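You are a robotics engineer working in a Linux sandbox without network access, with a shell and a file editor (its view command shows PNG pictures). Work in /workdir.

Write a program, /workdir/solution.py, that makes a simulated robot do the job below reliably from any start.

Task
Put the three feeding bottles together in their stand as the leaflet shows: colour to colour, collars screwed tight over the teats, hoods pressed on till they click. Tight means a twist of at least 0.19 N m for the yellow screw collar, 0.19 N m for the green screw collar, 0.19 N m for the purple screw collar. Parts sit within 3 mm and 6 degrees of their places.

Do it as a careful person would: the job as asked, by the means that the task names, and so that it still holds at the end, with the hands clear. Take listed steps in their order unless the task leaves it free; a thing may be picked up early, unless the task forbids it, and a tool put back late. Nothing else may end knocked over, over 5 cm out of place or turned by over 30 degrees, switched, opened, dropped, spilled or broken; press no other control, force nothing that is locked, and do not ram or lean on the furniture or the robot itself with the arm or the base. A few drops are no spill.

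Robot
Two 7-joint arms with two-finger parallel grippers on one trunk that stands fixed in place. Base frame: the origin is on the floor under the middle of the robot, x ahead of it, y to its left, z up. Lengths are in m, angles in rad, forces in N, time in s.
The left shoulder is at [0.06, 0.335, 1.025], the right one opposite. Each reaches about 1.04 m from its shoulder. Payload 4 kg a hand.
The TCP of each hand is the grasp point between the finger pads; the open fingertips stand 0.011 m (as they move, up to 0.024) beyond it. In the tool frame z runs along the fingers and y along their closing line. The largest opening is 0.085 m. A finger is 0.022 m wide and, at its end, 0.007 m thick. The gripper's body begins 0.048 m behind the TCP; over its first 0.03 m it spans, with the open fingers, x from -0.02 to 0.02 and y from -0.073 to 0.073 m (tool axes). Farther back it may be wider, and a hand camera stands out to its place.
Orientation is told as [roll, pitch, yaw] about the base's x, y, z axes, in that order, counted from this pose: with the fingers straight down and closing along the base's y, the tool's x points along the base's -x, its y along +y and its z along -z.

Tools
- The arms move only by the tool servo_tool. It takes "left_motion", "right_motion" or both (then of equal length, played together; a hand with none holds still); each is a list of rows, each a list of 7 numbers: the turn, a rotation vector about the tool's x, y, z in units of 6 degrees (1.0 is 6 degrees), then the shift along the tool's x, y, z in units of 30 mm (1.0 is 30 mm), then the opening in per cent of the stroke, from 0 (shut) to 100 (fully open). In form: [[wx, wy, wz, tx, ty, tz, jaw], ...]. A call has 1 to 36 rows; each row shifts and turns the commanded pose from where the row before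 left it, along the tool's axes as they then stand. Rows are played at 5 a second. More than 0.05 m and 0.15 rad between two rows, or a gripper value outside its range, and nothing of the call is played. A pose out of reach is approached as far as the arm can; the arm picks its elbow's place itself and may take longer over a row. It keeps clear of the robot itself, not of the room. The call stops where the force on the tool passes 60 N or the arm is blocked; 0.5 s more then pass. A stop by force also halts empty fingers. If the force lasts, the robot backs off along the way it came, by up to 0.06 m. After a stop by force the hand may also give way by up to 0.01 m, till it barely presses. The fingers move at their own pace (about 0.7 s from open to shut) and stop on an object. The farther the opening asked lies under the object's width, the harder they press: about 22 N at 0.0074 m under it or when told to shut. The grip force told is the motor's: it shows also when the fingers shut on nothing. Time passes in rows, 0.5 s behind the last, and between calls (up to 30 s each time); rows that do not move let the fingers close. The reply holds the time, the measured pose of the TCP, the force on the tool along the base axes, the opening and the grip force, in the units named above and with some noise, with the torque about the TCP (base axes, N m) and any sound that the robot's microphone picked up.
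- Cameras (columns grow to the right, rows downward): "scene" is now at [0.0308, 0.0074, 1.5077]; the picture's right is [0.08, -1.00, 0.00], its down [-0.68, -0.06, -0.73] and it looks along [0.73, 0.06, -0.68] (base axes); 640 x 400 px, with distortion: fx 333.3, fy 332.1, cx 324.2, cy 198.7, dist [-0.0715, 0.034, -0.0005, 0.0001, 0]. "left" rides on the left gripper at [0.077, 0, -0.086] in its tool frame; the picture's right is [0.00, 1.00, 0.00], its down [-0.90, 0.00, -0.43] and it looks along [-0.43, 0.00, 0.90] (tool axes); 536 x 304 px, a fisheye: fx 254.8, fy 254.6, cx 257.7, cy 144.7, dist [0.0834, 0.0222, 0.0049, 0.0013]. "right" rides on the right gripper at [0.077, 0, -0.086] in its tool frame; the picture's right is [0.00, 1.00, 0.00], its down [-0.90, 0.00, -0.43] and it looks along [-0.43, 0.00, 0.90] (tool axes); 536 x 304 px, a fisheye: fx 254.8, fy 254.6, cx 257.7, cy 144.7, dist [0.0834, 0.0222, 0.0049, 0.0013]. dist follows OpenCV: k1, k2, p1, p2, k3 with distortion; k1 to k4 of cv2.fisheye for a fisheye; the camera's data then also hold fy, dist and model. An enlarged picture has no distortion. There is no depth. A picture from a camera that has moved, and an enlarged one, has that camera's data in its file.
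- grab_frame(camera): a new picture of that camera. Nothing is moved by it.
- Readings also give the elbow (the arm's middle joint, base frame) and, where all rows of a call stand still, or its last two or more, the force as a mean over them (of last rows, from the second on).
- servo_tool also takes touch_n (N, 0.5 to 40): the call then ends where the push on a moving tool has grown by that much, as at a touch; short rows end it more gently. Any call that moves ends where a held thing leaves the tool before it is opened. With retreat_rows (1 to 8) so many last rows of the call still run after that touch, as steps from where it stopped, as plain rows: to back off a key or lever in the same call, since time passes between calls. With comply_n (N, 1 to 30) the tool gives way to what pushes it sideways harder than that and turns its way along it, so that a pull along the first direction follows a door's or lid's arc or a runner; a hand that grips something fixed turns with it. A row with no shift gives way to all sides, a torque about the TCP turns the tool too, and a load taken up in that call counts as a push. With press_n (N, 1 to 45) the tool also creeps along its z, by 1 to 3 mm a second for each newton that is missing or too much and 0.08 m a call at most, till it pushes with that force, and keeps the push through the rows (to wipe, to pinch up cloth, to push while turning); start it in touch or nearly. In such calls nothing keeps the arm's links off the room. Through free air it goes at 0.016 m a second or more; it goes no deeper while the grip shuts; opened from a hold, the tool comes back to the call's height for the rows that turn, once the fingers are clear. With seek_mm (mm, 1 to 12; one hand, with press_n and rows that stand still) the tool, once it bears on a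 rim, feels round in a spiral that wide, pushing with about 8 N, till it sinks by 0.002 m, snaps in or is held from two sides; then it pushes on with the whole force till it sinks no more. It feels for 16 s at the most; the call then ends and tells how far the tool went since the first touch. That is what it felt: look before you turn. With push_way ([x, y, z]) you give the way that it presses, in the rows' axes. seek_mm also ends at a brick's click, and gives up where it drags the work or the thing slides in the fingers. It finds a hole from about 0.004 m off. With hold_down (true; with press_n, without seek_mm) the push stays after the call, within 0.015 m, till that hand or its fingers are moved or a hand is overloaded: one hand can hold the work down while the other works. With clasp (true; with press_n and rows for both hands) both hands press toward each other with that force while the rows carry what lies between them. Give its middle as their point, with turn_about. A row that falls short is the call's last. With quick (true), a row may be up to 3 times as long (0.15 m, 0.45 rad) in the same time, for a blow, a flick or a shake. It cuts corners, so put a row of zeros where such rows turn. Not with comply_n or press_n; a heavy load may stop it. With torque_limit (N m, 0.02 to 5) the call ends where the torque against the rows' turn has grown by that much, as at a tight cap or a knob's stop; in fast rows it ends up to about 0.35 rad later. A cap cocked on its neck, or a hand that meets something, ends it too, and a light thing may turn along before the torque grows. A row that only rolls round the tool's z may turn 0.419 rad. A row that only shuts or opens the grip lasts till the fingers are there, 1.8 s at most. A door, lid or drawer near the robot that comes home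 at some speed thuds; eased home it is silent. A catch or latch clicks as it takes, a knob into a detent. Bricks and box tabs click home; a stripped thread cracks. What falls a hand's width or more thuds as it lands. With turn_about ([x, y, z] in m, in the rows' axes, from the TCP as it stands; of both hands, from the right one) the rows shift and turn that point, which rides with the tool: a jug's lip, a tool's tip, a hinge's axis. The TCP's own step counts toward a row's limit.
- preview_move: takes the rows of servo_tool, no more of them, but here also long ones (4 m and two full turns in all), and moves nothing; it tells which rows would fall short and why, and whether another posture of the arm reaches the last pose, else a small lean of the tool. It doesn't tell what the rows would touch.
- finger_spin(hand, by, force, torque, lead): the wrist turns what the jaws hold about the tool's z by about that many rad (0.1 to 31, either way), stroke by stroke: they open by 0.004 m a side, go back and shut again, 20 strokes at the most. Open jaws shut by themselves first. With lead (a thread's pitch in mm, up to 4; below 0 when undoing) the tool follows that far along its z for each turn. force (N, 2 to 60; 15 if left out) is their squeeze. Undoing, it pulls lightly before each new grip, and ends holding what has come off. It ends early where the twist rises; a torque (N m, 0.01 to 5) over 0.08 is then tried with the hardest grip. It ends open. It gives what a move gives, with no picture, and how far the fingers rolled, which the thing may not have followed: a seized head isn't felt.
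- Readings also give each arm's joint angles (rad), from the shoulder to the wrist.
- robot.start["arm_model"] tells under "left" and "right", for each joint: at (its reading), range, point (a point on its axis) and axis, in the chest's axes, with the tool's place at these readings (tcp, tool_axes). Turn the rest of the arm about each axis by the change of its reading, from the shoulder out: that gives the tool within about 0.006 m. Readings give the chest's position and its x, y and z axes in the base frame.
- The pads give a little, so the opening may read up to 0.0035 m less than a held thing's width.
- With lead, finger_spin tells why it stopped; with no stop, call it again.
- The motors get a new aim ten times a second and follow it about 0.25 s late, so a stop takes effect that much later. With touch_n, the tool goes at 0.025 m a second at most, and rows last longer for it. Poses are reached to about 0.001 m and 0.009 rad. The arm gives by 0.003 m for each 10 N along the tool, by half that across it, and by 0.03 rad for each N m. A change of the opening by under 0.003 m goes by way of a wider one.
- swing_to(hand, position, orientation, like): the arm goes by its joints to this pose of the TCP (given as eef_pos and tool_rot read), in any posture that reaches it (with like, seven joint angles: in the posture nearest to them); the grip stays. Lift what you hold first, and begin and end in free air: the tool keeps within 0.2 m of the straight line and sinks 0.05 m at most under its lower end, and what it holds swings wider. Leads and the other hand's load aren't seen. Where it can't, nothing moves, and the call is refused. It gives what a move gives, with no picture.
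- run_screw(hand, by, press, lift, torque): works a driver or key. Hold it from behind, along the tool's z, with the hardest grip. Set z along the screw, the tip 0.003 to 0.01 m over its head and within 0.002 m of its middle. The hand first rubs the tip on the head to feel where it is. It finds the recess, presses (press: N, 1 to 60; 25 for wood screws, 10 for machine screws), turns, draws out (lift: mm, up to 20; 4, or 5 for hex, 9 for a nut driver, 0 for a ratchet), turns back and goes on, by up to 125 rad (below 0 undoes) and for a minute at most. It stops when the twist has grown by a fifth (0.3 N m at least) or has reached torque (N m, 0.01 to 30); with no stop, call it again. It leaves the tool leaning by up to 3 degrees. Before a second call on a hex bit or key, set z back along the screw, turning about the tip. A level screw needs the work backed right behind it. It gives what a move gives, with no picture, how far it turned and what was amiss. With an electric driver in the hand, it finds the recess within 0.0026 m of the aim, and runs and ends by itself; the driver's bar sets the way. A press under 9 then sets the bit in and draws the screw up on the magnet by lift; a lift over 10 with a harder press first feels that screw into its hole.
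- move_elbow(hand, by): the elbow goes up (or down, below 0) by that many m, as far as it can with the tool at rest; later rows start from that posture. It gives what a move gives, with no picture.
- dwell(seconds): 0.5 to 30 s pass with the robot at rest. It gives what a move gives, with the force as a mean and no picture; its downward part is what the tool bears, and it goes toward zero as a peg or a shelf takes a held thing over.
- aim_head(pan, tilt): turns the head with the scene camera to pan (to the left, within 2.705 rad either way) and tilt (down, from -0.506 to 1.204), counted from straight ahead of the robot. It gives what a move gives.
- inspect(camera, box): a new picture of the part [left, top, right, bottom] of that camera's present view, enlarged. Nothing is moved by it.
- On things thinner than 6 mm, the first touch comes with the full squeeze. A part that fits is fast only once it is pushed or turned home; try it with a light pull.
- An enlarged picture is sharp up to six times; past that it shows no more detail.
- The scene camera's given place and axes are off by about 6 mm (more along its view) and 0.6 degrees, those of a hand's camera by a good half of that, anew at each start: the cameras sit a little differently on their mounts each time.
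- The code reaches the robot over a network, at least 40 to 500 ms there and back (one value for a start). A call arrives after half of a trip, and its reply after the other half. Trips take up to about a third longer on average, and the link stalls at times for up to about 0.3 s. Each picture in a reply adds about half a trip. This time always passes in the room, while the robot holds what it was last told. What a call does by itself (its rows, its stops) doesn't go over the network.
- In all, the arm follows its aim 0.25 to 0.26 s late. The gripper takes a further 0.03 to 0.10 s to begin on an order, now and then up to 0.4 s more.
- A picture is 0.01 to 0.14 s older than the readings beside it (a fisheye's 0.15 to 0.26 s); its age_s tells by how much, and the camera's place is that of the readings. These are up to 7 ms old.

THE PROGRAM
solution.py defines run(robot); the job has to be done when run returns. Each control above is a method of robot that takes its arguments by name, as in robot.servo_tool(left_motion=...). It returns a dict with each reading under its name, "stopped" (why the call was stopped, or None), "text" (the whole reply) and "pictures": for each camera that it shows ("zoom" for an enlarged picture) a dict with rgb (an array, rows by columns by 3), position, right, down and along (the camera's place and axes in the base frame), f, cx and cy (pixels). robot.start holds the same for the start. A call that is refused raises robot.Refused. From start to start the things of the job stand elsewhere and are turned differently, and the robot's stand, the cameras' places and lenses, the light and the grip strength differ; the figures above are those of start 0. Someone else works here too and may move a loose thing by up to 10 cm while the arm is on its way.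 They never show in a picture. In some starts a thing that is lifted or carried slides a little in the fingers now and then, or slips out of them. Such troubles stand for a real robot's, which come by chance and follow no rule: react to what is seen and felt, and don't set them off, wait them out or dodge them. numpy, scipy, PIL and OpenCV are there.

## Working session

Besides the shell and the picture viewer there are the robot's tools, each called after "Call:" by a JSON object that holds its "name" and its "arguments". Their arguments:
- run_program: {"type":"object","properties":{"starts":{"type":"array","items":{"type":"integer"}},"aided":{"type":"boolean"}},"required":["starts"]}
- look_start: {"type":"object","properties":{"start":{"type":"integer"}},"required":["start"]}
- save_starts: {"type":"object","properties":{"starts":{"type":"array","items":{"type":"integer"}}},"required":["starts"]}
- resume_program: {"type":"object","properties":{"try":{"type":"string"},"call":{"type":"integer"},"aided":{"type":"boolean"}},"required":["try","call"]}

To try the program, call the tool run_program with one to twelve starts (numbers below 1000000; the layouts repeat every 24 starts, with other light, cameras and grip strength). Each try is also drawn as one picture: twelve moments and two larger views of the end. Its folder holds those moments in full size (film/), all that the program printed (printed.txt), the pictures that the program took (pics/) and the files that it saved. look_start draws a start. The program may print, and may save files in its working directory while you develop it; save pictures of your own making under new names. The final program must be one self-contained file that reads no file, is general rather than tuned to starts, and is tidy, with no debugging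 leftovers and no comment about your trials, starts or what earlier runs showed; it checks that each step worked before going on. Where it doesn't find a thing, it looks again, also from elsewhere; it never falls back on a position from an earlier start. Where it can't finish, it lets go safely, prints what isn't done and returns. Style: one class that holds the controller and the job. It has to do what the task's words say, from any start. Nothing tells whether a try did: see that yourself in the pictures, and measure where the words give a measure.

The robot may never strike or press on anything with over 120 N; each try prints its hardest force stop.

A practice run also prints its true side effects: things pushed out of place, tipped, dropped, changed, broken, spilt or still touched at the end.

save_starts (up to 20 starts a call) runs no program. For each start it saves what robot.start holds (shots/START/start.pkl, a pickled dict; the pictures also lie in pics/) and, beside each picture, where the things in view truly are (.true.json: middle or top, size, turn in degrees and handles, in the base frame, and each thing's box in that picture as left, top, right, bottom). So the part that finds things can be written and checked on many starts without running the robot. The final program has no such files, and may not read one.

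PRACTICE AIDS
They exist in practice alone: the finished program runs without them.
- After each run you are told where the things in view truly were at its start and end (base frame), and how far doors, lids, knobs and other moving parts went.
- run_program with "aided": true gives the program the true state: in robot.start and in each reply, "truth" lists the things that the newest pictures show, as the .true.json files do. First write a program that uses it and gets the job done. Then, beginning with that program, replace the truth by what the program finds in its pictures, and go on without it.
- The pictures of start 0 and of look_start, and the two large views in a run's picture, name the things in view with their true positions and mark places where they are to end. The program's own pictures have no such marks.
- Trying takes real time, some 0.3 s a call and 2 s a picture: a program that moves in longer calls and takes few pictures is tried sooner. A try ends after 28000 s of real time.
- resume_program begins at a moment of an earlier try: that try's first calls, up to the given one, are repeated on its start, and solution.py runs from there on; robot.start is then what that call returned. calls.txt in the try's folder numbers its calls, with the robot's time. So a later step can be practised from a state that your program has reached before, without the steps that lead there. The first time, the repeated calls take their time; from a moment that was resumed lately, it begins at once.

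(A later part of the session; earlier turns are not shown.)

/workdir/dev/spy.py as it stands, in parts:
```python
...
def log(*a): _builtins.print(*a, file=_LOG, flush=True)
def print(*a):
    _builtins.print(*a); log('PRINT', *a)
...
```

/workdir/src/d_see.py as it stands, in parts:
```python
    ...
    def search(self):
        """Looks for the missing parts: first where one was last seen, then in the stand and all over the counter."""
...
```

View /workdir/view/b.png

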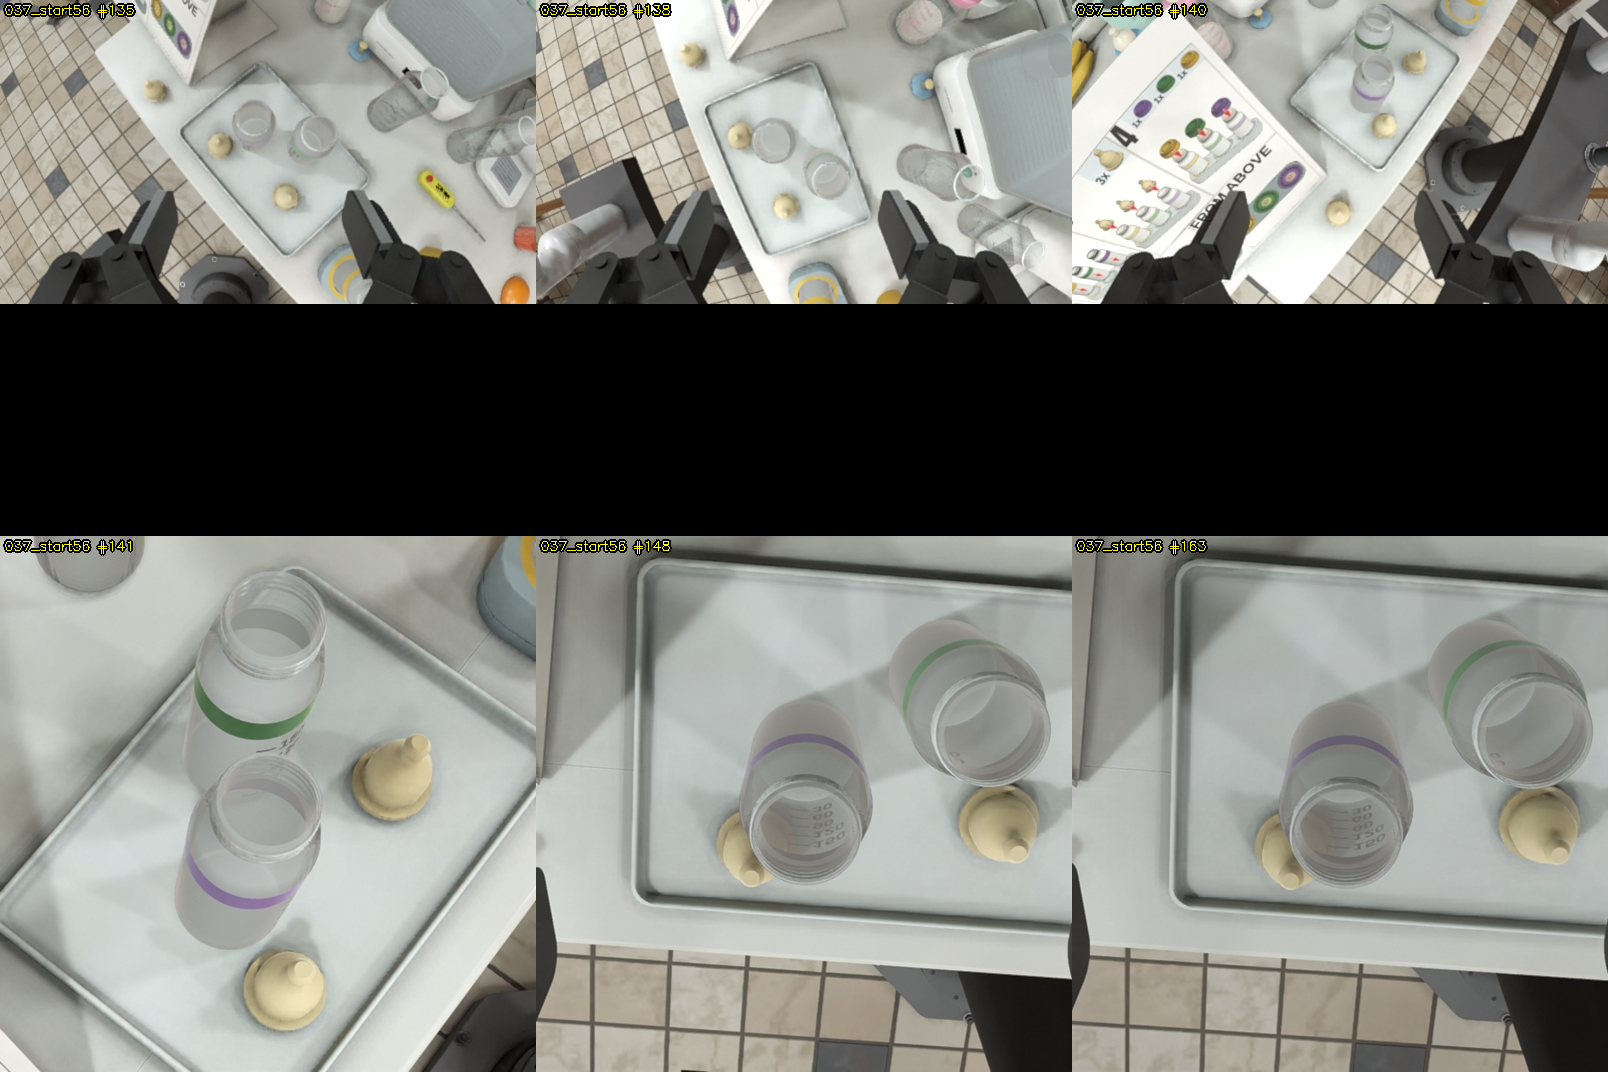

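```bash
cd /workdir && python3 - <<'E'
import glob,re,collections
out=collections.defaultdict(list)
for f in sorted(glob.glob('runs/0[23]*/log.txt')):
    L=open(f).read().split('\n')
    for a,b in zip(L,L[1:]):
        m=re.search(r'recognise .* -> (\w+) \[([^\]]*)\] tilt (\d+) score ([\d.]+)',a); n=re.search(r'colour (\w+) (\w+) strength ([-\d.]+) off ([-\d.]+)',b)
        if m and n:
            s,o=float(n[3]),float(n[4]); thr=0.18 if n[1]=='bottle' else 0.12 if n[1]=='teat' else 0.25
            if 0.06<s<thr+.05 and abs(o)<.4: out[n[1],n[2]].append((f.split('/')[1][:12],s,o,int(m[3]),float(m[4])))
for k,v in out.items():
    print(k,len(v)); print('   ',' '.join(f"{r[4:].replace('start','')}:{s:.2f}/{o:.2f}/t{t}/{sc:.2f}" for r,s,o,t,sc in sorted(v,key=lambda x:x[1]) if not (r.startswith('037_start56') and sc>.4))[:1500])
E
grep -h "WEIGH" runs/037*/log.txt | awk '{print $3, $4, $6}' | sort -k2 -n | tail -6; grep -h WEIGH runs/037*/log.txt | wc -l
```

```text
('bottle', 'yellow') 7
    2:0.12/-0.31/t66/0.40 2:0.13/-0.37/t99/0.27 2:0.13/-0.38/t105/0.36 2:0.13/-0.26/t67/0.29 2:0.14/-0.36/t102/0.27 2:0.17/-0.39/t68/0.27 2:0.20/-0.03/t83/0.28
('bottle', 'purple') 31
    21:0.09/0.05/t107/0.33 37:0.19/-0.15/t0/0.44 65:0.19/-0.02/t0/0.42 6:0.20/0.07/t0/0.46 9:0.20/-0.06/t0/0.48 19:0.21/-0.14/t0/0.45 22:0.21/0.07/t0/0.50 64:0.21/-0.14/t0/0.47 46:0.22/-0.09/t0/0.48 46:0.22/-0.05/t0/0.50 53:0.22/0.11/t0/0.48 56:0.22/0.06/t84/0.28 59:0.22/0.07/t102/0.28 70:0.22/0.01/t0/0.50
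('bottle', 'green') 1
    23:0.20/-0.13/t0/0.44
('hood', 'green') 3
    26:0.09/-0.27/t155/0.50 26:0.09/-0.26/t155/0.55 26:0.10/-0.24/t164/0.52
('collar', 'green') 1
    26:0.26/-0.03/t1/0.57
('collar', 'yellow') 2
    51:0.09/-0.12/t0/0.61 51:0.11/-0.30/t0/0.61
bottle 9 0.52
bottle 10 0.49
hood 10 0.54
bottle 12 0.58
bottle 13 0.60
bottle 15 0.61
146
```

```bash
cd /workdir && grep -n -B42 "does not go onto" runs/037_start64/log.txt | grep -v inspect | sed -E 's/ q \[[^]]*\]//; s/ T \[[^]]*\]//' | cut -c1-200 | tail -32; grep -h "PICK green bottle" runs/037_start64/log.txt | cut -c1-160
```

```text
197-#117 [229.8|282] servo l n=4 [0.6114, 0.1404, 1.0219] h-19.7 l5.9 r0.1 F [0.8, -0.3, 0.0] o 0.0557 g 43.0   
199-NOTE GRIP bottle still [0.1 0.1 0.2] 0.53 slid [-0.0  0.3 -0.0] turned [-0.1 -0.2 -0.0 ] 0.54 | ERR [-0.2  1.  -0.3] tilt 0
200-#119 [232.6|289] servo l n=2 [0.6089, 0.1381, 1.0147] h-19.7 l5.9 r0.1 F [-0.2, 0.6, -0.1] o 0.0557 g 43.4 {'touch_n': 4}  
201-#120 [233.8|290] servo l n=2 [0.609, 0.1384, 1.0082] h-19.7 l5.9 r0.1 F [-0.2, -0.5, 0.0] o 0.0557 g 43.4 {'touch_n': 4}  
202-#121 [235.8|292] servo l n=21 [0.6092, 0.1386, 1.0034] h-19.7 l5.8 r0.1 F [-0.5, 0.1, -0.4] o 0.0557 g 43.2 {'touch_n': 3} stopped in row 6 (left hand): the force on the tool changed by as much as
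203-NOTE INSERT bottle gap [-1.1 -0.7 20.0] force [-0.5, 0.1, -0.4]
204-#122 [237.4|293] servo l n=4 [0.6084, 0.1389, 1.0217] h-19.7 l5.9 r0.1 F [-0.3, -0.2, -0.2] o 0.0557 g 43.1   
206-NOTE GRIP bottle still [-0.1  0.5  0.1] 0.55 slid [-0.24    0.7 -0.2] turned [-0.0 -0.2 -0.0 ] 0.55 | ERR [-0.2  0.5  0.5] tilt 0
207-#124 [240.1|299] servo l n=2 [0.6117, 0.1404, 1.0143] h-19.7 l5.9 r0.1 F [0.9, -0.2, 0.1] o 0.0557 g 42.8 {'touch_n': 4}  
208-#125 [241.3|300] servo l n=2 [0.6112, 0.1409, 1.0091] h-19.7 l5.9 r0.1 F [0.0, 0.0, -0.5] o 0.0557 g 43.1 {'touch_n': 4}  
209-#126 [243.2|301] servo l n=21 [0.6114, 0.1411, 1.0038] h-19.7 l5.9 r0.1 F [-1.1, 0.2, -0.2] o 0.0557 g 43.1 {'touch_n': 3} stopped in row 5 (left hand): the force on the tool changed by as much as
210-NOTE INSERT bottle gap [ 1.1  1.7 20.4] force [-1.1, 0.2, -0.2]
211-#127 [244.7|303] servo l n=4 [0.6113, 0.1413, 1.0212] h-19.7 l5.9 r0.1 F [-0.4, 0.0, -0.4] o 0.0557 g 42.8   
213-NOTE GRIP bottle still [0.1 0.3 0.2] 0.55 slid [ 0.0  0.4  -0.0] turned [-0.0 -0.1 -0.0] 0.55 | ERR [-0.3  0.9 -0. ] tilt 0
214-#129 [247.5|309] servo l n=2 [0.6087, 0.1385, 1.0145] h-19.7 l5.9 r0.1 F [-0.1, 0.3, -1.0] o 0.0557 g 42.4 {'touch_n': 4}  
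215-#130 [248.7|310] servo l n=2 [0.6079, 0.1379, 1.0079] h-19.7 l5.9 r0.1 F [0.7, -0.9, -0.2] o 0.0557 g 43.0 {'touch_n': 4}  
216-#131 [250.8|311] servo l n=21 [0.6089, 0.1375, 1.0045] h-19.7 l5.9 r0.1 F [0.1, 0.6, 0.7] o 0.0557 g 43.4 {'touch_n': 3} stopped in row 6 (left hand): the force on the tool changed by as much as w
217-NOTE INSERT bottle gap [-1.3 -1.8 21.1] force [0.1, 0.6, 0.7]
218-#132 [252.4|313] servo l n=4 [0.6094, 0.1364, 1.0222] h-19.7 l5.9 r0.1 F [-0.2, 0.3, -0.3] o 0.0557 g 43.0   
220-NOTE GRIP bottle still [-0.0  0.4  0.3] 0.54 slid [-0.0  0.5  -0.1] turned [-0.0  -0.1 -0.0] 0.55 | ERR [-0.2  1.  -0. ] tilt 0
221-#134 [255.3|321] servo l n=2 [0.6105, 0.1406, 1.0146] h-19.7 l5.9 r0.1 F [0.0, 0.3, -0.4] o 0.0557 g 43.2 {'touch_n': 4}  
222-#135 [256.6|322] servo l n=2 [0.6093, 0.1404, 1.0086] h-19.7 l5.9 r0.1 F [-0.1, 0.2, -0.9] o 0.0557 g 43.3 {'touch_n': 4}  
223-#136 [260.8|325] servo l n=21 [0.6103, 0.141, 0.9858] h-19.7 l5.9 r0.2 F [-0.4, -0.7, -0.2] o 0.0557 g 42.9 {'touch_n': 3} stopped in row 17 (left hand): the force on the tool changed by as much a
224-NOTE INSERT bottle gap [0.0 1.5  2.4] force [-0.4, -0.7, -0.2]
225-#137 [262.8|326] servo l n=6 [0.6094, 0.1419, 1.0236] h-19.7 l5.9 r0.1 F [-0.1, 0.6, 0.0] o 0.0557 g 42.8   
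227-NOTE GRIP bottle SLID still [0.1 0.6 0.1 ] 0.54 slid [ 0.0  0.7  -0.3] turned [-0.0 -0.2 -0.0] 0.55 | ERR [-0.3 -0.2  0.2] tilt 0
228-#139 [265.9|334] servo l n=3 [0.6103, 0.1375, 1.0135] h-19.7 l5.9 r0.1 F [-0.9, -0.5, 0.0] o 0.0557 g 43.3 {'touch_n': 4}  
229-#140 [267.1|335] servo l n=2 [0.6119, 0.1395, 1.0092] h-19.7 l5.9 r0.1 F [0.6, 0.4, 0.1] o 0.0557 g 43.4 {'touch_n': 4}  
230-#141 [269.0|336] servo l n=21 [0.611, 0.1403, 1.0032] h-19.7 l5.9 r0.1 F [0.2, 0.8, 0.7] o 0.0557 g 43.0 {'touch_n': 3} stopped in row 6 (left hand): the force on the tool changed by as much as wa
231-NOTE INSERT bottle gap [ 0.6  0.2 19.7] force [0.2, 0.8, 0.7]
232-#142 [270.6|338] servo l n=4 [0.6124, 0.1405, 1.022] h-19.7 l5.9 r0.1 F [-0.5, 0.0, -1.4] o 0.0557 g 43.1   
233:PRINT Trouble: the green bottle does not go onto its place.
NOTE PICK green bottle left cost 0.1 pick [0.646  0.3568 0.9791 0.0372 0.1047] put [ 0.6098  0.1402  0.9831 -0.3404  0.1047]
NOTE PICK green bottle left cost 0.1 pick [0.6477 0.3564 0.9791 0.0364 0.1047] put [ 0.6097  0.1403  0.9831 -0.3404  0.1047]
```

```bash
cd /workdir; ls; wc -l src/*.py; cat build.sh
```

```text
__pycache__
build.sh
dev
layouts.py
mont.py
old
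pics
runs
shots
showlog.py
solution.py
src
start0
view
   387 src/a_head.py
   439 src/c_move.py
   460 src/d_see.py
   472 src/e_job.py
     4 src/f_tail.py
  1762 total
#!/bin/bash
cd /workdir
S="src/a_head.py src/c_move.py src/d_see.py src/e_job.py"
case $1 in
final) cat $S src/f_tail.py | grep -v '^ *self\.note(' > solution.py;;
dev) cat $S dev/spy.py dev/real.py $2 > solution.py;;
esac
python3 -m py_compile solution.py && wc -l solution.py
```

```bash
cd /workdir; cat src/a_head.py; cat src/c_move.py
```

```text
"""Puts three feeding bottles together in their stand, guided by the two hand cameras.

A hand's pose is [x, y, z, heading, lean]: the fingers close along a level line, the camera is on the
side that the heading points to, and the lean tips the fingers from straight down toward that side.
"""
import re
from itertools import product
from types import SimpleNamespace

import cv2
import numpy as np
from scipy.ndimage import map_coordinates
from scipy.optimize import least_squares
from scipy.spatial import ConvexHull, KDTree
from scipy.spatial.transform import Rotation

DEG = np.pi / 180
UP = np.array([0.0, 0.0, 1.0])
HANDS = ("left", "right")
SIDE = {"left": 1, "right": -1}
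OTHER = {"left": "right", "right": "left"}
COLOURS = ("yellow", "green", "purple")
KINDS = ("bottle", "teat", "collar", "hood")
HUES = {"yellow": 80 * DEG, "green": 155 * DEG, "purple": 306 * DEG, None: 73 * DEG}

SHOULDER = np.array([0.06, 0.335, 1.025])
UPPER_ARM, FOREARM, WRIST_TO_TCP = 0.4208, 0.3143, 0.3095
STROKE = 0.085
FINGERS_EDGE = np.array([-0.010, 0.0, 0.024])
CAMERA = np.array([0.077, 0.0, -0.086])
CAMERA_AXES = Rotation.from_euler("zy", [90, -25.5], degrees=True).as_matrix()
TOOL_AT_ZERO = np.diag([-1.0, 1.0, -1.0])

COUNTER_GUESS = 0.9
RING_SPACING, RING_HEIGHT, HOLE_FLOOR, TRAY_FLOOR, TRAY_RIM = 0.088, 0.0305, 0.008, 0.004, 0.012
TRAVEL_HEIGHT, PARK_HEIGHT = 0.22, 0.32
# The heights between which the pads hold a part that stands close to a tray's rim.
OVER_RIM = (0.0092, 0.014)
HEADINGS, LEANS = np.arange(-130, 131, 10) * DEG, np.arange(0, 49, 6) * DEG
RIGHTING_LEANS = np.arange(-72, 81, 8) * DEG
THREAD_PITCH, COLLAR_HOME = 0.003, 0.0955
# A collar counts as tight once the twist has been over one of these values for so many small steps.
TIGHT_TWISTS = ((3, 0.275), (9, 0.225))

# bulk: (radius, top) of cylinders that enclose the part; width and opening: of the fingers when shut on it and
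# when approaching; pads: the heights between which they hold it; seat: its foot over the bottle's when set on;
# entry: how far over its seat the fit gets close; patch: (radius, height) of a circle that has the part's colour;
# waists: the heights at which it is held when it has fallen; rocking: the tilt from which it rights itself.
PARTS = {
    "bottle": SimpleNamespace(bulk=[(0.028, 0.092), (0.022, 0.108)], width=0.056, opening=0.074,
                              pads=(0.054, 0.082), seat=0.0, entry=0.0225, patch=(0.028, 0.070),
                              waists=(0.066, 0.051, 0.036), rocking=10 * DEG),
    "teat": SimpleNamespace(bulk=[(0.021, 0.007), (0.016, 0.028), (0.007, 0.044)], width=0.032, opening=0.056,
                            pads=(0.0085, 0.019), seat=0.104, entry=0.004, patch=(0.009, 0.014),
                            waists=(0.008,), rocking=25 * DEG),
    "collar": SimpleNamespace(bulk=[(0.028, 0.021)], width=0.056, opening=0.068,
                              pads=(0.002, 0.013), seat=0.0995, entry=0.012, patch=(0.021, 0.019),
                              waists=(0.007,), rocking=40 * DEG),
    "hood": SimpleNamespace(bulk=[(0.028, 0.036), (0.018, 0.046)], width=0.056, opening=0.070,
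                            pads=(0.005, 0.019), seat=0.109, entry=0.008, patch=(0.014, 0.024),
                            waists=(0.010,), rocking=27 * DEG),
}

# Half sections of the round things: radius and height in mm, and how that corner shows in a picture.
SMOOTH, CREASE, CLEAR = range(3)
SECTIONS = {
    "ring": [(36.3, 0, CLEAR), (30.55, 0, CLEAR)],
    "bottle": [(0, 0, SMOOTH), (28, 0, SMOOTH), (28.3, 63.8, CREASE), (28.3, 76.8, CREASE), (26.5, 84.5, SMOOTH),
               (20.5, 93, SMOOTH), (21.8, 98, CREASE), (21.5, 106, CLEAR), (20.5, 108, SMOOTH), (18.5, 108, CLEAR),
               (18.5, 91, SMOOTH), (24, 80, SMOOTH), (0, 80, SMOOTH)],
    "teat": [(0, 0, SMOOTH), (17, 0, SMOOTH), (17, 4, SMOOTH), (20.7, 4, SMOOTH), (20.9, 6.4, CREASE),
             (16.5, 7, SMOOTH), (16.3, 10, CREASE), (16.2, 18.2, SMOOTH), (14.1, 23.7, SMOOTH), (8, 30, SMOOTH),
             (5.7, 34, SMOOTH), (5.7, 38, SMOOTH), (6.4, 41.2, SMOOTH), (4, 44.2, CREASE), (0, 44.2, SMOOTH)],
    "collar": [(22, 0, CREASE), (27.9, 0, CREASE), (27.6, 14, CREASE), (25, 14, SMOOTH), (24.9, 19.3, CREASE),
               (23.5, 21, CREASE), (17, 21, CREASE), (17, 16, SMOOTH), (22, 16, SMOOTH)],
    "hood": [(0, 0, SMOOTH), (28.2, 0, CLEAR), (28.1, 17.5, SMOOTH), (25.1, 33.2, SMOOTH), (22, 37.5, SMOOTH),
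             (18, 41, SMOOTH), (13, 43.5, SMOOTH), (8, 45, SMOOTH), (0, 46, SMOOTH)],
}

# The rounds of a match: how much the edges are blurred, how many guesses are kept and how many each one begets.
MATCH_ROUNDS = ((0.0012, 24, 20), (0.0008, 24, 20), (0.0006, 12, 20), (0.0004, 6, 30), (0.0002, 2, 60),
                (0.0001, 1, 100), (0.00005, 1, 100))
ROUGH_ROUNDS = ((0.002, 5, 20), (0.0012, 3, 20), (0.0008, 1, 40))
POOR_MATCH, FAIR_MATCH, GOOD_MATCH = 0.17, 0.25, 0.31
HEAVIEST = 0.8
MOST_TROUBLES = 16


def axes(heading, lean):
    """The tool's axes as columns; the angles may be arrays."""
    heading, lean = np.broadcast_arrays(heading, lean)
    ch, sh, cl, sl = np.cos(heading), np.sin(heading), np.cos(lean), np.sin(lean)
    rows = [[cl * ch, sh, sl * ch], [cl * sh, -ch, sl * sh], [sl, 0 * sl, -cl]]
    return np.moveaxis(np.array(rows), (0, 1), (-2, -1))


def level(heading):
    return np.stack([np.cos(heading), np.sin(heading), 0 * heading], -1)


def tallness(kind):
    return max(height for _, height, _ in SECTIONS[kind]) / 1000


def middle(part):
    return part.foot + part.axis * tallness(part.kind) / 2


def tilt(part):
    return np.arccos(np.clip(part.axis[2], -1, 1))


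def has_fallen(part):
    return tilt(part) > 15 * DEG


def underside(kind, axis):
    """How far the lowest point of a part with this axis lies under its foot."""
    return max(radius * np.hypot(*axis[:2]) - height * axis[2] for radius, height, _ in SECTIONS[kind]) / 1000


def attitudes(kind):
    """Directions that the axis of a dropped part may have, close enough together to start a match from."""
    tilts, around = ((0, 90), 16) if kind == "bottle" else ((0, 40, 80, 115, 150, 180), 10.5)
    return [np.cos(down) * UP + np.sin(down) * way for down in np.array(tilts) * DEG
            for way in level(np.linspace(0, 2 * np.pi, max(int(around * np.sin(down)), 1), endpoint=False))]


def altered(thing, **changes):
    return SimpleNamespace(**{**vars(thing), **changes})


def named(part):
    return f"{part.colour} {part.kind}" if part.colour else part.kind


def cylinders(part):
    """Upright cylinders (x, y, radius, top) that enclose a part."""
    bulk = PARTS[part.kind].bulk
    if not has_fallen(part):
        return [[*part.foot[:2], radius, part.foot[2] + top] for radius, top in bulk]
    centres = part.foot + np.outer([0.15, 0.5, 0.85], part.axis * tallness(part.kind))
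    return [[x, y, bulk[0][0], z + bulk[0][0] * max(np.sin(tilt(part)), 0.25)] for x, y, z in centres]


def apart(a, b):
    """The level distance between two points."""
    return np.linalg.norm((a - b)[..., :2], axis=-1)


def unit(vectors):
    return vectors / np.maximum(np.linalg.norm(vectors, axis=-1, keepdims=True), 1e-12)


def dot(a, b):
    return np.sum(a * b, -1)


def square_to(direction):
    """Two unit vectors at right angles to this one and to each other."""
    return np.linalg.svd(direction[None])[2][1:]


def wrapped(angle):
    return (angle + np.pi) % (2 * np.pi) - np.pi


def lifted(pose, by):
    return pose + np.array([0, 0, by, 0, 0])


def at_height(pose, z):
    pose = np.array(pose, float)
    pose[..., 2] = z
    return pose


def in_steps(poses, step, turn):
    """Closely spaced poses along the straight lines from the first pose through the others."""
    steps = []
    for start, goal in zip(poses, poses[1:]):
        count = int(max(np.linalg.norm((goal - start)[:3]) / step, np.hypot(*(goal - start)[3:]) / turn)) + 1
        steps.extend(np.linspace(start, goal, count + 1)[1:])
    return steps


def excess(value, limit, unit):
    """A cost that grows once the value is over its limit."""
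    return (np.maximum(value - limit, 0) / unit) ** 2


def fingertip(opening):
    """How far the fingertips stand beyond the TCP."""
    return np.interp(opening, [0, 0.032, 0.056, 0.072, STROKE], [0.024, 0.0232, 0.020, 0.016, 0.011])


def hand_boxes(opening):
    """Boxes (low corner, high corner) in the tool frame that enclose the hand."""
    gap, tip = opening / 2, fingertip(opening)
    link = 0.060 + 0.15 * opening
    finger = [((-0.011, gap, tip - 0.006), (0.011, gap + 0.007, tip)),
              ((-0.011, gap, tip - 0.040), (0.011, gap + 0.0135, tip - 0.006)),
              ((-0.015, gap, tip - 0.055), (0.015, gap + 0.031, tip - 0.040)),
              ((-0.019, 0.020, -0.085), (0.019, max(link, gap + 0.031), tip - 0.055))]
    mirrored = [((a[0], -b[1], a[2]), (b[0], -a[1], b[2])) for a, b in finger]
    rest = [((-0.019, -0.020, -0.100), (0.019, 0.020, -0.046)),
            ((-0.035, -0.035, -0.200), (0.035, 0.035, -0.097)),
            ((-0.054, -0.016, -0.116), (-0.030, 0.016, -0.079)),
            ((0.035, -0.006, -0.120), (0.068, 0.006, -0.100)),
            ((0.066, -0.012, -0.110), (0.094, 0.012, -0.079)),
            ((0.035, -0.045, -0.162), (0.080, 0.045, -0.135)),
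            ((-0.042, -0.042, -0.350), (0.042, 0.042, -0.200))]
    return np.array(finger + mirrored + rest)


def hand_points(opening):
    """Points on the edges of the hand's boxes, in the tool frame."""
    points = []
    for low, high in hand_boxes(opening):
        spacing = 0.015 if high[2] > -0.09 else 0.03
        ticks = [np.linspace(a, b, int((b - a) / spacing) + 2) for a, b in zip(low, high)]
        grid = np.array(list(product(*ticks)))
        points.append(grid[(np.isclose(grid, low) | np.isclose(grid, high)).sum(1) >= 2])
    return np.concatenate(points)


def placed(points, poses):
    """Tool-frame points in the base frame, for each pose."""
    return poses[..., None, :3] + points @ np.swapaxes(axes(poses[..., 3], poses[..., 4]), -1, -2)


def grasp_poses(foot, pads, width, heading, lean):
    """Poses that hold an upright round part with the pads' lowest corner at pads[0] above its foot."""
    heading, lean = np.broadcast_arrays(heading, lean)
    half, slope = (pads[1] - pads[0]) / 2, np.tan(np.maximum(lean, 1e-3))
    ahead = np.minimum(half / slope, 0.022 / np.cos(lean) - half * slope)
    corner = foot + pads[0] * UP - level(heading) * ((ahead - half * slope) / 2)[..., None]
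    tcp = corner - axes(heading, lean) @ np.array([-0.011, 0, fingertip(width)])
    return np.concatenate([tcp, heading[..., None], lean[..., None]], -1)


def hindrance(blocked, headings):
    """A cost for closing the fingers along a line on which they have come down on something before."""
    return sum(weight * np.cos(headings - heading) ** 2 for heading, weight in blocked)


def bearing(hand, point):
    return np.arctan2(point[..., 1] - SIDE[hand] * SHOULDER[1], point[..., 0] - SHOULDER[0])


def posture(hand, poses, flipped=False):
    """Joint angles with the elbow up (the wrist bent the other way if flipped), and the wrist from the shoulder."""
    mirror = np.array([1, SIDE[hand], 1])
    tool = axes(poses[..., 3], poses[..., 4])
    x, z = tool[..., 0] * mirror, tool[..., 2] * mirror
    wrist = poses[..., :3] * mirror - WRIST_TO_TCP * z - SHOULDER
    span, turn = np.linalg.norm(wrist, axis=-1), np.arctan2(wrist[..., 1], wrist[..., 0])
    elbow = np.arccos(np.clip((span ** 2 - UPPER_ARM ** 2 - FOREARM ** 2) / (2 * UPPER_ARM * FOREARM), -1, 1))
    rise = np.arcsin(wrist[..., 2] / span) + np.arctan2(FOREARM * np.sin(elbow), UPPER_ARM + FOREARM * np.cos(elbow))
    forearm = level(turn) * np.cos(rise - elbow)[..., None] + UP * np.sin(rise - elbow)[..., None]
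    across = level(turn + np.pi / 2)
    under = np.cross(across, forearm)
    sign = -1 if flipped else 1
    twist = np.arctan2(sign * dot(z, across), sign * dot(z, under))
    hinge = across * np.cos(twist)[..., None] - under * np.sin(twist)[..., None]
    roll = np.arctan2(-dot(x, hinge), -dot(x, np.cross(hinge, z)))
    bend = sign * np.arccos(np.clip(dot(z, forearm), -1, 1))
    return np.stack([-turn, np.pi / 2 - rise, 0 * turn, elbow, twist, bend, roll], -1), wrist


def strain(hand, poses, flipped=False):
    """How awkward the poses are for the arm: 0 where they are easy, infinite where they are out of reach."""
    joints, wrist = posture(hand, poses, flipped)
    span, out = np.linalg.norm(wrist, axis=-1), np.hypot(wrist[..., 0], wrist[..., 1])
    twist, bend, roll = np.moveaxis(np.abs(joints[..., 4:]), -1, 0)
    cost = (excess(span, 0.69, 0.02) + excess(-out, -0.37, 0.1 if flipped else 0.035) + excess(-bend, -0.6, 0.2)
            + excess(bend, 1.85, 0.1) + excess(twist, 1.2, 0.5) + excess(roll, 1.6, 0.5))
    able = (span < 0.725) & (span > 0.27) & (bend > 0.25) & (bend < 1.98) & (twist < 2.3) & (roll < 2.5)
    return np.where(able, cost, np.inf)


def raised(hand, poses, z):
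    """The poses at that height, leaning as much more as the arm needs to reach them."""
    poses = np.repeat(np.array(poses, float)[None], 13, 0)
    more = np.arange(13).reshape(-1, *[1] * (poses.ndim - 2))
    poses[..., 2] = z
    poses[..., 4] += 3 * DEG * more
    best = np.argmin(np.minimum(strain(hand, poses), 1e3) + 0.5 * more, 0)
    return np.take_along_axis(poses, best[None, ..., None], 0)[0]


def route(hand, start, goal):
    """Poses that lead from one high pose to another: straight if the arm can do that, else at one steady lean."""
    ways = [[goal]] + [[np.r_[start[:4], lean], np.r_[goal[:4], lean], goal] for lean in (start[4], goal[4], 20 * DEG)]
    return min(ways, key=lambda way: np.isinf(strain(hand, np.array(in_steps([start, *way], 0.02, 0.07)))).sum())


def fisheye(seen, lens):
    """The pixels at which points, given in the camera's axes, appear in its whole view."""
    out = np.maximum(np.hypot(seen[..., 0], seen[..., 1]), 1e-9)
    angle = np.arctan2(out, seen[..., 2])
    radius = angle * np.polyval([*lens["dist"][::-1], 1], angle ** 2)
    return seen[..., :2] * (radius / out)[..., None] * [lens["f"], lens["fy"]] + [lens["cx"], lens["cy"]]


def fisheye_rays(pixels, lens):
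    """The directions, in the camera's axes, of what appears at these pixels of its whole view."""
    flat, angles = (pixels - [lens["cx"], lens["cy"]]) / [lens["f"], lens["fy"]], np.linspace(0, 1.4, 300)
    angle = np.interp(apart(flat, 0), angles * np.polyval([*lens["dist"][::-1], 1], angles ** 2), angles)
    return np.column_stack([unit(flat) * np.sin(angle)[:, None], np.cos(angle)])


def chroma(rgb, colour):
    """How strongly white-balanced pixels have this colour's hue, and how far they are off it."""
    red, green, blue = np.moveaxis(np.log(rgb + 0.04), -1, 0)
    a, b, hue = red - green, (red + green) / 2 - blue, HUES[colour]
    return a * np.cos(hue) + b * np.sin(hue), b * np.cos(hue) - a * np.sin(hue)


def tint(rgb, colour):
< truncated lines 321-615 >
...e = [raised(hand, poses, z) for z in heights]
        cost = np.max([strain(hand, way) for way in (poses, lifted(poses, straight), *above)], 0)
        cost += ((above[-1][..., 4] - poses[..., 4]) / (15 * DEG)) ** 2
        able = np.isfinite(cost)
        if able.any():
            cost[able] += np.max([self.crowding(way[able], opening, but) for way in (poses, *above[:2])], 0)
        return cost

    def grasps(self, hand, kind, foot, straight, but, blocked=()):
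        """For each lean, the best pose to hold such a part standing at this foot, and its cost."""
        shape = PARTS[kind]
        headings = bearing(hand, foot) + HEADINGS
        pads = np.maximum(shape.pads, OVER_RIM) if blocked else shape.pads
        poses = grasp_poses(foot, pads, shape.width, headings, LEANS[:, None])
        cost = self.effort(hand, poses, shape.opening, straight, but) + 0.1 * HEADINGS ** 2 + hindrance(blocked, headings)
        return poses[np.arange(len(LEANS)), cost.argmin(1)], cost.min(1)

    def plan_carry(self, part, goal, below, hands=HANDS):
        """The hand and the two poses, of equal lean, that take a standing part to the goal most easily."""
        plans = []
        for hand in hands:
            picks, pick_cost = self.grasps(hand, part.kind, part.foot, 0.02, self.parts_at(part.foot), part.blocked)
            puts, put_cost = self.grasps(hand, part.kind, goal, 0.05, [part, *below])
            between = np.linspace(*raised(hand, [picks, puts], self.table + TRAVEL_HEIGHT), 5)
            cost = pick_cost + put_cost + 0.5 * strain(hand, between).max(0) + (LEANS / (25 * DEG)) ** 2
            if part.kind == "bottle":
                # At a greater lean the camera looks into the bottle's mouth and cannot see it tilt in the fingers.
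                cost += excess(LEANS, 18 * DEG, 4 * DEG)
            best = cost.argmin()
            plans.append(SimpleNamespace(hand=hand, pick=picks[best], put=puts[best], goal=goal, cost=cost[best]))
        return min(plans, key=lambda plan: plan.cost)

    def pinches(self, hand, part, points, headings, floors):
        """Poses, by point, heading and lean, that have the point between the pads.

        With them: how far each was raised to keep the fingertips over that point's floor and the hand over
        a tray's rim, and its cost.
        """
        shape, girth = PARTS[part.kind], 2 * PARTS[part.kind].bulk[0][0]
        heading, lean = np.broadcast_arrays(headings[..., None], RIGHTING_LEANS)
        tcp = points[:, None, None] - axes(heading, lean)[..., 2] * (fingertip(girth) - 0.009)
        corners = hand_points(girth)
        floors = np.where(corners[:, 2] > -0.03, floors[:, None, None, None], self.table + TRAY_RIM + 0.002)
        lift = np.maximum((floors - axes(0, RIGHTING_LEANS)[:, 2] @ corners.T).max(-1) - tcp[..., 2], 0)
        poses = np.concatenate([tcp + lift[..., None] * UP, heading[..., None], lean[..., None]], -1)
        return poses, lift, self.effort(hand, poses, shape.opening, 0.02, [part]) + ((lean - 8 * DEG) / (35 * DEG)) ** 2

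    def righting_picks(self, hand, part):
        """The poses in which this hand can take a fallen part, and their costs.

        The fingers close across its axis, or askew if there is no room for that; beside the stand, they can
        take a bottle by its upper half.
        """
        shape, inverted = PARTS[part.kind], tilt(part) > 165 * DEG
        centre = part.foot + shape.waists[0] * part.axis
        under = [top for *spot, radius, top in self.obstacles([part])
                 if top < centre[2] and apart(centre[:2], spot) < radius + 0.01]
        floor = max(part.foot[2] - underside(part.kind, part.axis) + 0.004, max(under, default=0) + 0.002,
                    self.table + TRAY_RIM + 0.0015 if part.blocked else 0)
        askews = [0] if inverted else [0, 12, -12] if part.kind == "bottle" else [0, 22, -22, 45, -45, 67, -67, 90]
        floors = {floor, max(floor, self.table + RING_HEIGHT + 0.001) if part.kind == "bottle" else floor}
        waist, askew, floors = np.array(list(product(shape.waists, np.array(askews) * DEG, floors))).T
        points = part.foot + np.outer(waist + (tallness(part.kind) / 2 - waist) * np.sin(askew) ** 2, part.axis)
        ahead = bearing(hand, points)[:, None]
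        lengthwise = wrapped(np.arctan2(part.axis[1], part.axis[0]) + askew[:, None] + [0, np.pi] - ahead)
        poses, lift, cost = self.pinches(hand, part, points, ahead + (HEADINGS if inverted else lengthwise), floors)
        cost += (lift / 0.006) ** 2 + (70 * (shape.waists[0] - waist + np.abs(askew)))[:, None, None]
        cost += hindrance(part.blocked, poses[..., 3])
        able = np.isfinite(cost) & (lift < 0.014)
        return poses[able], cost[able]

    def righting_puts(self, hand, part):
        """The poses in which this hand can let go of a part over a free place, those places, and the costs.

        Each has three costs: if the part will stand, and if it will lie pointing with or against the heading
        and has to be taken again.
        """
        def risk(place):
            """A part may roll when it is let go: a tray holds it, and the counter's edge is on the robot's side."""
            return 2 * (place[2] < self.table + 0.002) + excess(self.rings[COLOURS[1]][0] - place[0], 0, 0.04)

        shape, length = PARTS[part.kind], tallness(part.kind)
        places = np.array(sorted(self.free_places(part), key=lambda place: risk(place) - SIDE[hand] * 5 * place[1])[:5])
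        headings = bearing(hand, places)[:, None] + HEADINGS[1::2]
        points = places + max(shape.waists[0], 0.028) * UP
        poses, lift, cost = self.pinches(hand, part, points, headings, places[:, 2])
        cost += (lift * length / 0.0006) ** 2 + np.array([risk(place) for place in places])[:, None, None]
        ends = places[:, None, None] + level(headings)[:, :, None] * np.linspace(-0.7, 0.7, 5)[:, None] * length
        room = excess(-self.clearance(ends + 0.005 * UP, self.obstacles([part])), -shape.bulk[0][0] - 0.02, 0.005)
        again = [cost + np.minimum(cost[..., np.abs(RIGHTING_LEANS - lean).argmin()] + room, 40)[..., None]
                 for lean in (-24 * DEG, 56 * DEG)]
        able = np.isfinite(cost)
        return poses[able], places[np.nonzero(able)[0]], [each[able] for each in (cost, *again)]

    def plan_righting(self, part, hands=HANDS):
        """The hand, and the poses in which it takes a fallen part and lets go of it as nearly upright as it can."""
        shape, plans = PARTS[part.kind], [SimpleNamespace(cost=np.inf)]
        for hand in hands if self.free_places(part) else ():
            picks, pick_cost = self.righting_picks(hand, part)
            puts, places, (standing, ahead, back) = self.righting_puts(hand, part)
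            slope = np.copysign(tilt(part), level(picks[:, 3]) @ part.axis)
            left = wrapped((slope + picks[:, 4])[:, None] - puts[:, 4])
            lying = np.where(left > 0, ahead, back) + 60 + np.minimum((np.abs(left) / DEG - 84) ** 2 / 30, 30)
            cost = pick_cost[:, None] + np.minimum(standing + 2 * (left / shape.rocking) ** 6, lying)
            i, k = np.unravel_index(np.argsort(cost, None)[:3000], cost.shape)
            if len(i):
                between = np.linspace(*raised(hand, [picks[i], puts[k]], self.table + TRAVEL_HEIGHT), 9)
                total = cost[i, k] + 0.5 * strain(hand, between).max(0)
                i, k = i[total.argmin()], k[total.argmin()]
                plans.append(SimpleNamespace(hand=hand, pick=picks[i], put=puts[k], goal=places[k], cost=total.min()))
                self.note(f"plan {hand} left {left[i, k] / DEG:.0f} pick cost {pick_cost[i]:.0f} total {total.min():.0f}")
        return min(plans, key=lambda plan: plan.cost)

    def plan_easing(self, part, hands=HANDS):
        """The hand and the pose to pull on a part, and the pose in which the other hand presses on its tray."""
        floor, plans = self.table + TRAY_FLOOR, [SimpleNamespace(cost=np.inf)]
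        spots = np.array([at_height(part.foot + unit(place - part.foot) * distance, floor)
                          for place in self.vacated + [other.foot for other in self.loose()]
                          for distance in (0.07, 0.085, 0.10, 0.115)
                          if abs(place[2] - floor) < 0.002 and distance < apart(place, part.foot) < 0.25])
        for hand in hands if len(spots) else ():
            holder = OTHER[hand]
            spot, heading, lean = map(np.array, zip(*product(spots, HEADINGS[::2], LEANS[4::2])))
            heading += bearing(holder, spot)
            presses = np.column_stack([spot - axes(heading, lean) @ FINGERS_EDGE, heading, lean])
            effort = self.effort(holder, presses, 0.0, 0.02, []) + (apart(spot, part.foot) / 0.025) ** 2
            best = np.argsort(effort)[:150]
            above = raised(holder, presses[best], self.table + TRAVEL_HEIGHT)
            points = np.concatenate(placed(hand_points(0.0), np.linspace(presses[best], above, 4)), 1)
            for pick, cost in zip(*self.grasps(hand, part.kind, part.foot, 0.05, [part], part.blocked)):
                gap = np.minimum(*(self.gap_to_hand(points, lifted(pick, by), fingers=True) for by in (0, 0.04)))
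                wrists = [pose[..., 1] - WRIST_TO_TCP * axes(pose[..., 3], pose[..., 4])[..., 1, 2] for pose in (pick, above)]
                total = cost + effort[best] + (pick[4] / (6 * DEG)) ** 2 + np.where(gap > 0.006, excess(-gap, -0.02, 0.005), np.inf)
                total += excess(SIDE[hand] * (wrists[1] - wrists[0]), -0.25, 0.02)
                plans.append(SimpleNamespace(hand=hand, pick=pick, put=None, press=presses[best[total.argmin()]], cost=total.min()))
        return min(plans, key=lambda plan: plan.cost)

    def plan_view(self, hand, target, height, slants, tilts, like, unlike=None):
        """A pose at that height, near the given one, from which the camera sees the target.

        The line of sight is to slant from the vertical by an angle within slants, and to pass the tool's z
        on the fingers' side by an angle within tilts. Given another camera place, it is to differ from that one's.
        """
        headings = bearing(hand, target) + np.arange(-120, 121, 10) * DEG
        grid = np.array(list(product(headings, np.arange(0, 51, 5) * DEG, np.linspace(*tilts, 5) * DEG)))
        slant = grid[:, 1] - grid[:, 2]
        wanted = (np.abs(slant) >= slants[0] * DEG - 1e-6) & (np.abs(slant) <= slants[1] * DEG + 1e-6)
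        (heading, lean, _), slant = grid[wanted].T, slant[wanted]
        offset = axes(heading, lean) @ CAMERA
        drop = self.table + height + offset[:, 2] - target[2]
        camera = target + UP * drop[:, None] - level(heading) * (drop * np.tan(slant))[:, None]
        poses = np.column_stack([camera - offset, heading, lean])
        cost = strain(hand, poses) + 0.5 * np.sum((poses[:, 3:] - like[3:]) ** 2, 1)
        cost += self.overhang(placed(hand_points(STROKE)[::3], poses))
        others = self.obstacles(self.parts_at(target))
        sight = target + np.linspace(0.1, 0.6, 11)[:, None] * (camera - target)[:, None]
        cost += excess(-self.clearance(sight, others[others[:, 3] > target[2] + 0.02].reshape(-1, 4)), -0.04, 0.01)
        if unlike is not None:
            cost += excess(unit(camera - target) @ unit(unlike - target), np.cos(30 * DEG), 0.02)
        return poses[cost.argmin()]

    def plan_twist(self, colour):
        """Which hand holds the bottle from the side, and between which poses the other one turns the collar."""
        bottle, collar = self.fitted["bottle", colour], self.fitted["collar", colour]
        stack, shape, plans = self.stack(colour), PARTS["collar"], []
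        for hand in HANDS:
            headings = bearing(hand, collar.foot) + np.arange(-130, 131, 5) * DEG
            leans = np.array([0, 5, 10, 15, 20, 27, 34]) * DEG
            turns = grasp_poses(collar.foot, (0.0, 0.013), shape.width, headings, leans[:, None])
            cost = np.maximum(strain(hand, turns), strain(hand, lifted(turns, 0.01)))
            above = raised(hand, turns, self.table + TRAVEL_HEIGHT)
            overhead = np.minimum(strain(hand, above), 1e3) + (above[..., 4] - turns[..., 4]) / (3 * DEG)
            able = np.isfinite(cost)
            if not able.any():
                continue
            cost[able] += self.crowding(turns[able], shape.opening, stack)
            points = hand_points(shape.opening)
            points[points[:, 0] > 0.06, 2] += 0.015
            points = placed(points, turns[able])
            for hold in self.holds(OTHER[hand], bottle, stack):
                total = cost.copy()
                gap = self.gap_to_hand(points, hold.pose)
                total[able] += np.where(gap > 0.006, excess(-gap, -0.016, 0.005), np.inf)
                for steps in (20, 18, 16, 14, 12, 10, 8, 6):
                    worst = np.lib.stride_tricks.sliding_window_view(total, steps + 1, axis=1).max(-1)
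                    worst += (leans[:, None] / (15 * DEG)) ** 2
                    i, k = np.unravel_index(worst.argmin(), worst.shape)
                    entry = k + np.argmin((total[i] + overhead[i])[k:k + steps + 1])
                    plans.append(SimpleNamespace(hand=hand, hold=hold, headings=(headings[k + steps], headings[k]),
                                                 entry=headings[entry], lean=leans[i],
                                                 cost=worst[i, k] + hold.cost + 60 / steps))
        return min(plans, key=lambda plan: plan.cost, default=SimpleNamespace(cost=np.inf))

    def holds(self, hand, bottle, stack):
        """The best few ways for this hand to hold the bottle from the side."""
        heading, lean = np.array(list(product(np.arange(-90, 91, 6) * DEG, np.array([68, 73, 78]) * DEG))).T
        along = axes(heading, lean)[:, :, 2]
        poses = np.column_stack([bottle.foot + 0.062 * UP - 0.008 * along, heading, lean])
        backs = poses - np.column_stack([0.07 * along, 0 * along[:, :2]])
        crowding = np.maximum(self.crowding(poses, PARTS["collar"].opening, stack),
                              self.crowding(backs, PARTS["collar"].opening, stack))
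        cost = crowding + 0.3 * np.maximum(strain(hand, poses, True), strain(hand, lifted(backs, 0.1), True))
        cost += excess(SIDE[hand] * heading, 0.2, 0.2) + heading ** 2
        return [SimpleNamespace(pose=poses[i], back=backs[i], cost=cost[i])
                for i in np.argsort(cost)[:12] if np.isfinite(cost[i])]

    def gap_to_hand(self, points, pose, fingers=False):
        """The least distance from each set of points to a hand that holds a part, with its fingers or without."""
        local = (points - pose[:3]) @ axes(*pose[3:])
        boxes = hand_boxes(PARTS["bottle"].width)[0 if fingers else 8:]
        return np.min([np.linalg.norm(np.maximum(np.maximum(low - local, local - high), 0), axis=-1).min(-1)
                       for low, high in boxes], 0)
```

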